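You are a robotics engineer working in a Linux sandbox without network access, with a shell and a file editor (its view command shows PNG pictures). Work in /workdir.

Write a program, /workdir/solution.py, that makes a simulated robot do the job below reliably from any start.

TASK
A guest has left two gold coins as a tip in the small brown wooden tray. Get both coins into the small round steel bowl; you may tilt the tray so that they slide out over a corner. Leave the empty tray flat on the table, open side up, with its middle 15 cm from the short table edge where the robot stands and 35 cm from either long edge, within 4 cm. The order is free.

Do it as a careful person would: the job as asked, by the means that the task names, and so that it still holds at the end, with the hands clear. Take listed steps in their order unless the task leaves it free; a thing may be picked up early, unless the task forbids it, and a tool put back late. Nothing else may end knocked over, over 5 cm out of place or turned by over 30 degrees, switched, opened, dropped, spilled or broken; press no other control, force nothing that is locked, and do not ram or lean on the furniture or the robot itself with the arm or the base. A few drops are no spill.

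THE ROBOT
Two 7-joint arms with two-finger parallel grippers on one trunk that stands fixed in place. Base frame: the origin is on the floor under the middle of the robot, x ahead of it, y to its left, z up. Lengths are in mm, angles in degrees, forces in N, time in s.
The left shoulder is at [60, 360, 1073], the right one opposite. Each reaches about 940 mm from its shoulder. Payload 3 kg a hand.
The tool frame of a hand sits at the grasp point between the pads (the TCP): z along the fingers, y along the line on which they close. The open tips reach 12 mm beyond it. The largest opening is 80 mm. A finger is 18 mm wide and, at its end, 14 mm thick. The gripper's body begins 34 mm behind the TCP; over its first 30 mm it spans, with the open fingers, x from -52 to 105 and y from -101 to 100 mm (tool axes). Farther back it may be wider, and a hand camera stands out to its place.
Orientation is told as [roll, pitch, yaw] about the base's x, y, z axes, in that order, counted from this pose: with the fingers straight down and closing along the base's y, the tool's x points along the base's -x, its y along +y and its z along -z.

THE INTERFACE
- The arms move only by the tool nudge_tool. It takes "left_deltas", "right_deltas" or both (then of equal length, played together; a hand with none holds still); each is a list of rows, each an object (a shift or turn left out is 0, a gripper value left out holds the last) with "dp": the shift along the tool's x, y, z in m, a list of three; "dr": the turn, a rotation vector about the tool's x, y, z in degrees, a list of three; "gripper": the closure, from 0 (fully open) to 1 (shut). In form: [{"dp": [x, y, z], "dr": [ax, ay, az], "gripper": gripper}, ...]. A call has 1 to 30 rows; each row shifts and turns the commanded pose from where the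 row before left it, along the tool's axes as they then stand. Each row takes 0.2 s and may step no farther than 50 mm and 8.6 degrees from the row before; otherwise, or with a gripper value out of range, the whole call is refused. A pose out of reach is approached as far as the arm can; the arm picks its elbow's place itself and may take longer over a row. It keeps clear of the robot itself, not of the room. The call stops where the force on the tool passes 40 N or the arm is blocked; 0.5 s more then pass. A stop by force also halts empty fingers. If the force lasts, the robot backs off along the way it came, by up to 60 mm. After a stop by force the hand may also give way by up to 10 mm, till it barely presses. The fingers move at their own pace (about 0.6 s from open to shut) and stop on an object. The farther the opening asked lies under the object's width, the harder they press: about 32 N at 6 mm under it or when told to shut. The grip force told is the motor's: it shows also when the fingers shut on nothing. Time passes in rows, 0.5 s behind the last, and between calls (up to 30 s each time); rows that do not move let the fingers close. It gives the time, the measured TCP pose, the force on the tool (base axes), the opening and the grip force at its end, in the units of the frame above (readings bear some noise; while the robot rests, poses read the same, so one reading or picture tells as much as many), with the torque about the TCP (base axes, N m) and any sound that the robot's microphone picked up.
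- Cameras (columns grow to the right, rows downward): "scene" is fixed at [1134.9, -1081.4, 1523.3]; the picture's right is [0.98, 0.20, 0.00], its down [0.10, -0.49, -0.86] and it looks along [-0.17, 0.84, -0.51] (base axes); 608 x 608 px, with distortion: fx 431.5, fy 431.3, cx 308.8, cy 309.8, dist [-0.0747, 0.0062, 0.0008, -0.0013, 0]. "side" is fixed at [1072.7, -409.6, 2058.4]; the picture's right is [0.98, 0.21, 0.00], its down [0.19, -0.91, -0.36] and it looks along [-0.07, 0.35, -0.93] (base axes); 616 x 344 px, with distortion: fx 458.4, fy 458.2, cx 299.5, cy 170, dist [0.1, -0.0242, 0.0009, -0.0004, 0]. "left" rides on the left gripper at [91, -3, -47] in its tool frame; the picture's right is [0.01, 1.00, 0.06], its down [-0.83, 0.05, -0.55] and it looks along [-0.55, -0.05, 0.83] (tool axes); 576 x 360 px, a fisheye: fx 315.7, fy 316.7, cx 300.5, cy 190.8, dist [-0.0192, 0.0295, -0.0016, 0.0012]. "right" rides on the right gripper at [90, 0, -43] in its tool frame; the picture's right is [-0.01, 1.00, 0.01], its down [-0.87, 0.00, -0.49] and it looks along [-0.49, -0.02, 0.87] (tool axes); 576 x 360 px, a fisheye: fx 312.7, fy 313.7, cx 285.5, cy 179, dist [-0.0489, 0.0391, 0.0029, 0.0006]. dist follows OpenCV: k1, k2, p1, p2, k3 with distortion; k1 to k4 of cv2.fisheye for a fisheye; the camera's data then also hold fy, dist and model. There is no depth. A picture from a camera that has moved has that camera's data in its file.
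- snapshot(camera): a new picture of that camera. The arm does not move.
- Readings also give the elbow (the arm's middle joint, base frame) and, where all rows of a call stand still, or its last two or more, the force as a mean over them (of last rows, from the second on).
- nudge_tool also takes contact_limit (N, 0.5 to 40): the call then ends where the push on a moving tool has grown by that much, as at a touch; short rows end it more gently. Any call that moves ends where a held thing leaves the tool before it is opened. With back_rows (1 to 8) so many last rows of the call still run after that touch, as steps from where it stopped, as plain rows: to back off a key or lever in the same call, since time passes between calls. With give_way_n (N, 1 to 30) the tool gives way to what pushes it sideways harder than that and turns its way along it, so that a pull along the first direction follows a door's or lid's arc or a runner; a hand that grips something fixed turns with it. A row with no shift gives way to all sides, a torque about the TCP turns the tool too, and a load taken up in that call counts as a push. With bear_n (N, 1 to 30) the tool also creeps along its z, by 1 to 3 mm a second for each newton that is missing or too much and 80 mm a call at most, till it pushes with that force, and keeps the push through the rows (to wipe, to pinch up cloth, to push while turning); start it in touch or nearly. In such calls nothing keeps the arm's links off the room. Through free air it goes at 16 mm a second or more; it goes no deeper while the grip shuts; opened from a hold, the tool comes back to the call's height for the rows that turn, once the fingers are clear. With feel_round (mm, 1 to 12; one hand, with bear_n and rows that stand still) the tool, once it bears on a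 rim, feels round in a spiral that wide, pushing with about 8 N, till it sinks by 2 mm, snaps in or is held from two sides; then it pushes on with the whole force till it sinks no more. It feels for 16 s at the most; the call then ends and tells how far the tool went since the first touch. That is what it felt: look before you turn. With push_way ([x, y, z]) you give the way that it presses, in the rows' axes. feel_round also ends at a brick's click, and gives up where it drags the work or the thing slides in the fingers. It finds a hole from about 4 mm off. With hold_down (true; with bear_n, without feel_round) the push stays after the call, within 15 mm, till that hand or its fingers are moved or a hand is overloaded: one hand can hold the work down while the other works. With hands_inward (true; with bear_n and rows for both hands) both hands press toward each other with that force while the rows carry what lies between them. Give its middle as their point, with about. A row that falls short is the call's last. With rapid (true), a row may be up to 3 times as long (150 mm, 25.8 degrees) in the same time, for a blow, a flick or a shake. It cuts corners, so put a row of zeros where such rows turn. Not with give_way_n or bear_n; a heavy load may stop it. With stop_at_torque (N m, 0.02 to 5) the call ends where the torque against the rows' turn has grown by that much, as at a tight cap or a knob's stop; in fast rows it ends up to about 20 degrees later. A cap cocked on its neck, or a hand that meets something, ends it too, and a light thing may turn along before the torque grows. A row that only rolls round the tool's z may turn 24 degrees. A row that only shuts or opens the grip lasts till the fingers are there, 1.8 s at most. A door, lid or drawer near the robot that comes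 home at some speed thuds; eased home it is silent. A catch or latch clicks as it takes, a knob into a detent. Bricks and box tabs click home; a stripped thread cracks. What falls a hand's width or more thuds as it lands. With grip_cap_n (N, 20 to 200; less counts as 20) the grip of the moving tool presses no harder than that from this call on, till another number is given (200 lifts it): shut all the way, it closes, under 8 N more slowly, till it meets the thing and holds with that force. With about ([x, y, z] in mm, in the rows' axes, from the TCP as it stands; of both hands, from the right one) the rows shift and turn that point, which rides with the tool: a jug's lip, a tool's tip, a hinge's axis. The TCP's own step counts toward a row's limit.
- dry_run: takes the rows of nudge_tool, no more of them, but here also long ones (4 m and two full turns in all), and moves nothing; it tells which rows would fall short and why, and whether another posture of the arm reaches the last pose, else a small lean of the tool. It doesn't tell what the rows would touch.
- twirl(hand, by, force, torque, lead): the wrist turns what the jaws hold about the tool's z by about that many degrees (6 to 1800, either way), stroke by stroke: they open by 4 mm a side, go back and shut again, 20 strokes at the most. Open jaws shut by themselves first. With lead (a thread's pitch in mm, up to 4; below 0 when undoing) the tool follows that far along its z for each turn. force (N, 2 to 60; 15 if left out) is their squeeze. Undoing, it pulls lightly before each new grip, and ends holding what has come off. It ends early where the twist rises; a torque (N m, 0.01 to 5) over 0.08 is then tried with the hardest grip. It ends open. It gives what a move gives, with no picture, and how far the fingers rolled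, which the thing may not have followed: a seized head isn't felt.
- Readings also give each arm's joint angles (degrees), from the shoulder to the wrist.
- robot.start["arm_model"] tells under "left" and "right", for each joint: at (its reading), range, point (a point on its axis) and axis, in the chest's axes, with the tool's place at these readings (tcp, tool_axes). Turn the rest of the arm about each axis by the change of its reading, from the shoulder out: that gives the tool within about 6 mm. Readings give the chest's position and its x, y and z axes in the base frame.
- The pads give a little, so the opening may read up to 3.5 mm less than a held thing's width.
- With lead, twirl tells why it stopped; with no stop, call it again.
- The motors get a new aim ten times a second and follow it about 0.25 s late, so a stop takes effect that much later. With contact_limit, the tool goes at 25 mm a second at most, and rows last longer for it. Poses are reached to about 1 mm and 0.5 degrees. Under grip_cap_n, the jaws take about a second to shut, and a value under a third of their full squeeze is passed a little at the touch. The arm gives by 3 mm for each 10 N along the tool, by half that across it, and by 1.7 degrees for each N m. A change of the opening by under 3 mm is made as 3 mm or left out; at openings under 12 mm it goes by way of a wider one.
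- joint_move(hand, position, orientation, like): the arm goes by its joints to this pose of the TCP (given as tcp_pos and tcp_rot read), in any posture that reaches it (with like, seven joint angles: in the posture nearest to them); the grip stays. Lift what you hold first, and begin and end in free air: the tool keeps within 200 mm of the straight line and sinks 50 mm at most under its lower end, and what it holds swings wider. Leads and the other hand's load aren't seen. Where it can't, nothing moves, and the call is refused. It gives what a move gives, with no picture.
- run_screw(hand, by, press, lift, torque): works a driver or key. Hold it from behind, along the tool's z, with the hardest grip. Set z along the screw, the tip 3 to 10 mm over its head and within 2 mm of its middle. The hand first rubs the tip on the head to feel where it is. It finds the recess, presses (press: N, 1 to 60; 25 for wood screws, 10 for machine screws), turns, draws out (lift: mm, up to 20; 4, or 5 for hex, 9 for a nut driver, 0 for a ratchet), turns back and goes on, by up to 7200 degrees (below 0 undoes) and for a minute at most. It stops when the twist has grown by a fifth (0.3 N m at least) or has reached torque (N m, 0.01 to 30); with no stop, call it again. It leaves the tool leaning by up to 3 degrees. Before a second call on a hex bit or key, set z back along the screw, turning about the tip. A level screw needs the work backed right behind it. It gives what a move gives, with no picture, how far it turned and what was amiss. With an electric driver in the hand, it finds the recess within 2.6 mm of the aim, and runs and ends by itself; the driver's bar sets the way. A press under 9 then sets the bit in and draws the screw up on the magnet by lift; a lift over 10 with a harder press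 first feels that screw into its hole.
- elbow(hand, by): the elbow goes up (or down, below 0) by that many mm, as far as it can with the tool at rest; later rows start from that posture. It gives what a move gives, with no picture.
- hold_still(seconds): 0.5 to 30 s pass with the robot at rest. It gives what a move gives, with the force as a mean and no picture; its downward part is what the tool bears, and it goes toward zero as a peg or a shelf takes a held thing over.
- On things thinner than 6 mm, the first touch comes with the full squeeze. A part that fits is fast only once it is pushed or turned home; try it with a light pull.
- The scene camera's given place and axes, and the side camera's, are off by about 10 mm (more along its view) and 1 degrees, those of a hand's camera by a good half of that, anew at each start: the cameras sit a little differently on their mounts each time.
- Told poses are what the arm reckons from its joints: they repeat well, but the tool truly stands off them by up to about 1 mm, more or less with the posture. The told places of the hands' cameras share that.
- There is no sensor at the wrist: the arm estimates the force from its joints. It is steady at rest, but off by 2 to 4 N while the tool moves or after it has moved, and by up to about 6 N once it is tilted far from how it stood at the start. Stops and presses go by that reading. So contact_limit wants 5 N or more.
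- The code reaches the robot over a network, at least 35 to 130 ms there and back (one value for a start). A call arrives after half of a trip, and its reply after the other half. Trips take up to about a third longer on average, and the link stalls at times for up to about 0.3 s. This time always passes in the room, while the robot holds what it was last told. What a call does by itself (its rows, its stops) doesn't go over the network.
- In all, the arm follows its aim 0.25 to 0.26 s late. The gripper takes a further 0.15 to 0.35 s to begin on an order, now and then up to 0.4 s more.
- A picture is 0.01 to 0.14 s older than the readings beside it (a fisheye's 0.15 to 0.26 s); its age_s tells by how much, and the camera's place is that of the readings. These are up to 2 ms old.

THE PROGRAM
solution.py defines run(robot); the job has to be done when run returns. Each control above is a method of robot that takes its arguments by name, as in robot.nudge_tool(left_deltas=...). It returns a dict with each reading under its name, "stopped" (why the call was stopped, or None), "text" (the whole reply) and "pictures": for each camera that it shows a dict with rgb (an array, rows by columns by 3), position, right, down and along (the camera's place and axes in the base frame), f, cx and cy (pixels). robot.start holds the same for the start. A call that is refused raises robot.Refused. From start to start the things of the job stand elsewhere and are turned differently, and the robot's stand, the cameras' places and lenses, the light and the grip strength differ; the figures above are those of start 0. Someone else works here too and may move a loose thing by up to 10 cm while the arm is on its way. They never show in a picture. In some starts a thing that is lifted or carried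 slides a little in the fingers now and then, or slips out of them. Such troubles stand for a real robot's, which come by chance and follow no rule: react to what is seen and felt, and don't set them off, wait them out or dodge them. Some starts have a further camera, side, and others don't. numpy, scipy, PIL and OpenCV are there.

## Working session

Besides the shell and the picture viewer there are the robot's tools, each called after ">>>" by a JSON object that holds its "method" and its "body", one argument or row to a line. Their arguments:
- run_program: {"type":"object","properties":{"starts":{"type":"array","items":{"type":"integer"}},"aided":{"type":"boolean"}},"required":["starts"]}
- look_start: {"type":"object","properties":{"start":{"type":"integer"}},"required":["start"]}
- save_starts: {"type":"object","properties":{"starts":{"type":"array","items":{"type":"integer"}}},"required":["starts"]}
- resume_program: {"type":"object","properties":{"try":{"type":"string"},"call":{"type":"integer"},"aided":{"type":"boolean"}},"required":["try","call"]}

Start 0 reads:
clock: 0.0
left_tcp_pos: [527.8, 128.0, 1053.3]
left_tcp_rot: [0.0, 0.0, 0.0]
left_ft_force: [0.0, 0.0, 0.0]
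left_wrist_torque: [0.0, 0.0, 0.0]
left_gripper_width: 80.1
left_gripper_force: 0.0
left_joint angles: [20.6, -3.2, 5.7, 125.1, 0.4, 58.2, 26.1]
left_elbow: [117.0, 330.0, 1393.1]
right_tcp_pos: [416.4, -334.0, 1092.8]
right_tcp_rot: [-0.1, 0.0, 0.1]
right_ft_force: [0.0, 0.0, 0.0]
right_wrist_torque: [0.0, 0.0, 0.0]
right_gripper_width: 80.1
right_gripper_force: 0.1
right_joint angles: [-0.1, -35.4, 3.8, 149.0, 2.4, 66.4, 1.9]
right_elbow: [-56.2, -354.0, 1378.0]
chest position: [0.2, -0.0, 1073.0]
chest axes: [[1.0, 0.0, 0.0], [0.0, 1.0, 0.0], [0.0, 0.0, 1.0]]
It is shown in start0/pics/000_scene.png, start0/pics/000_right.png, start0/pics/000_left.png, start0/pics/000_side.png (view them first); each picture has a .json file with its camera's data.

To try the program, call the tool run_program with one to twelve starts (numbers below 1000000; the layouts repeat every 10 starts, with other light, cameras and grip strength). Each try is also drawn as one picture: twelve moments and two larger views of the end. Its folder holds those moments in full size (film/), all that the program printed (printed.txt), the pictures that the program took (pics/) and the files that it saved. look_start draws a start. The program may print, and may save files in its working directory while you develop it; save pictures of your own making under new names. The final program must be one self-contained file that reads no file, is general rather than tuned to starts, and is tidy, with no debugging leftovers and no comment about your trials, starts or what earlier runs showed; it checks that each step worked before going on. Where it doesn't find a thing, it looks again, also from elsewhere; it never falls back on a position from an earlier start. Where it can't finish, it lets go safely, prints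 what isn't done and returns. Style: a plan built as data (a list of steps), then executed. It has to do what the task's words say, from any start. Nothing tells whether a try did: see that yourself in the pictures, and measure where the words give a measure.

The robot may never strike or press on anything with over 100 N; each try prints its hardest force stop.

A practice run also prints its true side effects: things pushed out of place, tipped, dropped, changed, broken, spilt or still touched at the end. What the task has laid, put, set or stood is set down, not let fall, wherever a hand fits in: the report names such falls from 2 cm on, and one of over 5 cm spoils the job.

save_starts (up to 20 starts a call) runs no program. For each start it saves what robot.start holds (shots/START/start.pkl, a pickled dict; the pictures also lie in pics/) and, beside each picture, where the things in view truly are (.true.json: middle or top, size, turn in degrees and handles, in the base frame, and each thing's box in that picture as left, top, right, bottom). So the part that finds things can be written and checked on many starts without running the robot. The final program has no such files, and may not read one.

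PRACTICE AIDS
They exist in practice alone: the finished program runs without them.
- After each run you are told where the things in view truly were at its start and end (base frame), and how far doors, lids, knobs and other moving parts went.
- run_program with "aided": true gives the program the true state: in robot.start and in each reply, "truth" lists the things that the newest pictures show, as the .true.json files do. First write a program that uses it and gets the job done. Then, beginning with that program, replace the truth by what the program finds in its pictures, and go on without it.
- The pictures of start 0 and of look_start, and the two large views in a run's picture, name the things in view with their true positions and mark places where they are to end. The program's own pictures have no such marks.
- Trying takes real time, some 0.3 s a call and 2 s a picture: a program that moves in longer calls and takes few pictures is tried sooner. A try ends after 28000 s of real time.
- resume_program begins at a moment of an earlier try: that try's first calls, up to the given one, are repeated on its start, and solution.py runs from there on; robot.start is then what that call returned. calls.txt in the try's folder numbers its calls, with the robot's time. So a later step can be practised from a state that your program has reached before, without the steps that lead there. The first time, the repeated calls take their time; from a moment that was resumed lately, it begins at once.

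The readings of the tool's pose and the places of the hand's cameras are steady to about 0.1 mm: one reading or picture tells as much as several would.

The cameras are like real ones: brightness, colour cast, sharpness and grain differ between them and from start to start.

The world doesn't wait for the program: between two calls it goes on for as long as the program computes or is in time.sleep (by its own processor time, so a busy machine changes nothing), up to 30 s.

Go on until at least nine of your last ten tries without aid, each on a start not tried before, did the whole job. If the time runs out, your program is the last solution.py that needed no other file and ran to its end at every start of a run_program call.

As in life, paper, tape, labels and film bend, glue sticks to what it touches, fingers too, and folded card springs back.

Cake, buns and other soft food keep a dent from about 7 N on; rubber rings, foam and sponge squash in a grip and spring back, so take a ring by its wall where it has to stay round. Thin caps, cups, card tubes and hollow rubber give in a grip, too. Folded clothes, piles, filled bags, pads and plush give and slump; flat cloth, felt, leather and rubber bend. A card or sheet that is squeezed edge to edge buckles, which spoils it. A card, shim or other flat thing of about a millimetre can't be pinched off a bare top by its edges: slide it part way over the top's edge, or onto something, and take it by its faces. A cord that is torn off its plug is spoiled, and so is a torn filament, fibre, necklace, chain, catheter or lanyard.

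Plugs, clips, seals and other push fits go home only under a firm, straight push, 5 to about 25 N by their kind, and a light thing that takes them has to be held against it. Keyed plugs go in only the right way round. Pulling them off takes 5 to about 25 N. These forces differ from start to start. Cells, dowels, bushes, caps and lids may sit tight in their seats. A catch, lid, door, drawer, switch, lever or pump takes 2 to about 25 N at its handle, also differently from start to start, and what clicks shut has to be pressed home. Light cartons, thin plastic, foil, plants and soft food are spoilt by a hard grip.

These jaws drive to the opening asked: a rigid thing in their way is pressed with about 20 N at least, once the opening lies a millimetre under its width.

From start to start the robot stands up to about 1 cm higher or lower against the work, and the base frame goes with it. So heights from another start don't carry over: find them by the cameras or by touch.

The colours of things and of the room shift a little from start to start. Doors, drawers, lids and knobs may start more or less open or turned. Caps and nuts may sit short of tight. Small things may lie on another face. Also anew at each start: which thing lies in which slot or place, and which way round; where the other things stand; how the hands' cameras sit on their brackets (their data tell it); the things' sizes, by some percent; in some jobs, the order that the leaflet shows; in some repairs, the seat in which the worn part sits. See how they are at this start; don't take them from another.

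```bash
cd /workdir; ls -laR . | head -50; for f in start0/pics/*.json; do echo $f; cat $f; echo; done; nproc; free -g; python3 -c "import cv2, scipy, numpy; print(cv2.__version__, scipy.__version__, numpy.__version__)"; python3 --version; pip list 2>/dev/null
```

```text
.:
total 16
drwxr-xr-x  4 agent agent 4096 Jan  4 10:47 .
drwxr-xr-x 22 root  root  4096 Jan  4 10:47 ..
drwxr-xr-x  2 agent agent 4096 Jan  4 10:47 pics
drwxr-xr-x  3 agent agent 4096 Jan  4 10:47 start0

./pics:
total 8
drwxr-xr-x 2 agent agent 4096 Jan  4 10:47 .
drwxr-xr-x 4 agent agent 4096 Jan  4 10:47 ..

./start0:
total 12
drwxr-xr-x 3 agent agent 4096 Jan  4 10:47 .
drwxr-xr-x 4 agent agent 4096 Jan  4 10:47 ..
drwxr-xr-x 2 agent agent 4096 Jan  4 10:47 pics

./start0/pics:
total 1536
drwxr-xr-x 2 agent agent   4096 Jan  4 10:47 .
drwxr-xr-x 3 agent agent   4096 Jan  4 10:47 ..
-rw-r--r-- 1 agent agent    275 Jan  1  1970 000_left.json
-rw-r--r-- 1 agent agent 337579 Jan  1  1970 000_left.png
-rw-r--r-- 1 agent agent    274 Jan  1  1970 000_right.json
-rw-r--r-- 1 agent agent 309255 Jan  1  1970 000_right.png
-rw-r--r-- 1 agent agent    276 Jan  1  1970 000_scene.json
-rw-r--r-- 1 agent agent 584668 Jan  1  1970 000_scene.png
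-rw-r--r-- 1 agent agent    272 Jan  1  1970 000_side.json
-rw-r--r-- 1 agent agent 310699 Jan  1  1970 000_side.png
start0/pics/000_left.json
{"position": [437.3, 124.6, 1100.0], "right": [-0.0131, 0.9979, -0.0638], "down": [0.8324, 0.0462, 0.5524], "along": [0.5542, -0.0459, -0.8311], "f": 315.7, "cx": 300.5, "cy": 190.8, "fy": 316.7, "dist": [-0.0192, 0.0295, -0.0016, 0.0012], "model": "fisheye", "age_s": 0.242}
start0/pics/000_right.json
{"position": [325.6, -333.9, 1136.3], "right": [0.0077, 0.9999, -0.0149], "down": [0.8701, 0.0006, 0.4929], "along": [0.4928, -0.0167, -0.8699], "f": 312.7, "cx": 285.5, "cy": 179.0, "fy": 313.7, "dist": [-0.0489, 0.0391, 0.0029, 0.0006], "model": "fisheye", "age_s": 0.238}
start0/pics/000_scene.json
{"position": [1134.9, -1081.4, 1523.3], "right": [0.9792, 0.2027, 0.0], "down": [0.1025, -0.4948, -0.8629], "along": [-0.1749, 0.845, -0.5053], "f": 431.5, "cx": 308.8, "cy": 309.8, "fy": 431.3, "dist": [-0.0747, 0.0062, 0.0008, -0.0013, 0], "model": "radial", "age_s": 0.027}
start0/pics/000_side.json
{"position": [1072.7, -409.6, 2058.4], "right": [0.9784, 0.2068, 0.0], "down": [0.193, -0.9132, -0.3589], "along": [-0.0742, 0.3511, -0.9334], "f": 458.4, "cx": 299.5, "cy": 170.0, "fy": 458.2, "dist": [0.1, -0.0242, 0.0009, -0.0004, 0], "model": "radial", "age_s": 0.032}
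2
               total        used        free      shared  buff/cache   available
Mem:               3           0           3           0           0           3
Swap:              0           0           0
4.12.0 1.16.1 2.3.5
Python 3.13.15
```

View /workdir/start0/pics/000_scene.png

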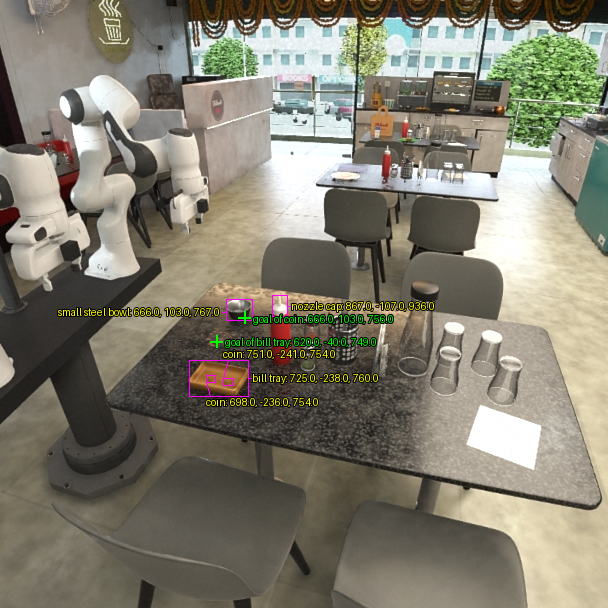

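View /workdir/start0/pics/000_right.png

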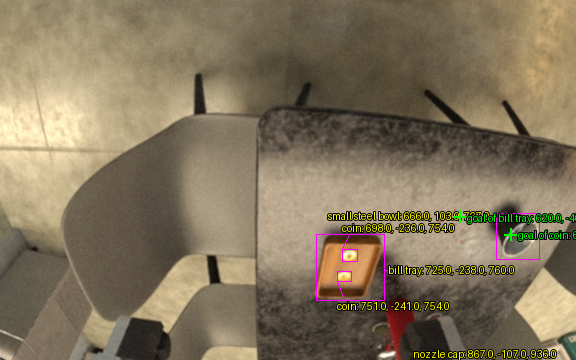

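View /workdir/start0/pics/000_left.png

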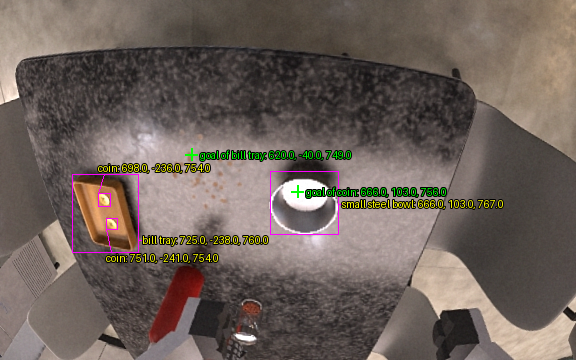

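View /workdir/start0/pics/000_side.png

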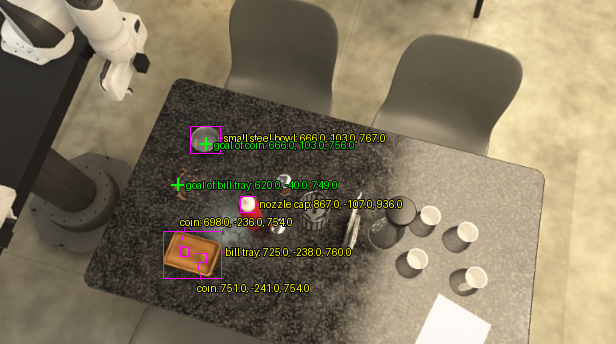

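>>> {"method": "save_starts", "body": {
  "starts": [0,1,2,3,4,5,6,7,8,9,10,11,12,13,14,15,16,17,18,19]
}}

```text
shots/0: start.pkl, pics/000_scene.true.json, pics/000_right.true.json, pics/000_left.true.json, pics/000_side.true.json
shots/1: start.pkl, pics/000_scene.true.json, pics/000_right.true.json, pics/000_left.true.json, pics/000_side.true.json
shots/2: start.pkl, pics/000_scene.true.json, pics/000_right.true.json, pics/000_left.true.json, pics/000_side.true.json
shots/3: start.pkl, pics/000_scene.true.json, pics/000_right.true.json, pics/000_left.true.json, pics/000_side.true.json
shots/4: start.pkl, pics/000_scene.true.json, pics/000_right.true.json, pics/000_left.true.json, pics/000_side.true.json
shots/5: start.pkl, pics/000_scene.true.json, pics/000_right.true.json, pics/000_left.true.json, pics/000_side.true.json
shots/6: start.pkl, pics/000_scene.true.json, pics/000_right.true.json, pics/000_left.true.json, pics/000_side.true.json
shots/7: start.pkl, pics/000_scene.true.json, pics/000_right.true.json, pics/000_left.true.json, pics/000_side.true.json
shots/8: start.pkl, pics/000_scene.true.json, pics/000_right.true.json, pics/000_left.true.json, pics/000_side.true.json
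shots/9: start.pkl, pics/000_scene.true.json, pics/000_right.true.json, pics/000_left.true.json, pics/000_side.true.json
shots/10: start.pkl, pics/000_scene.true.json, pics/000_right.true.json, pics/000_left.true.json, pics/000_side.true.json
shots/11: start.pkl, pics/000_scene.true.json, pics/000_right.true.json, pics/000_left.true.json, pics/000_side.true.json
shots/12: start.pkl, pics/000_scene.true.json, pics/000_right.true.json, pics/000_left.true.json, pics/000_side.true.json
shots/13: start.pkl, pics/000_scene.true.json, pics/000_right.true.json, pics/000_left.true.json, pics/000_side.true.json
shots/14: start.pkl, pics/000_scene.true.json, pics/000_right.true.json, pics/000_left.true.json, pics/000_side.true.json
shots/15: start.pkl, pics/000_scene.true.json, pics/000_right.true.json, pics/000_left.true.json, pics/000_side.true.json
shots/16: start.pkl, pics/000_scene.true.json, pics/000_right.true.json, pics/000_left.true.json, pics/000_side.true.json
shots/17: start.pkl, pics/000_scene.true.json, pics/000_right.true.json, pics/000_left.true.json, pics/000_side.true.json
shots/18: start.pkl, pics/000_scene.true.json, pics/000_right.true.json, pics/000_left.true.json, pics/000_side.true.json
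shots/19: start.pkl, pics/000_scene.true.json, pics/000_right.true.json, pics/000_left.true.json, pics/000_side.true.json
```

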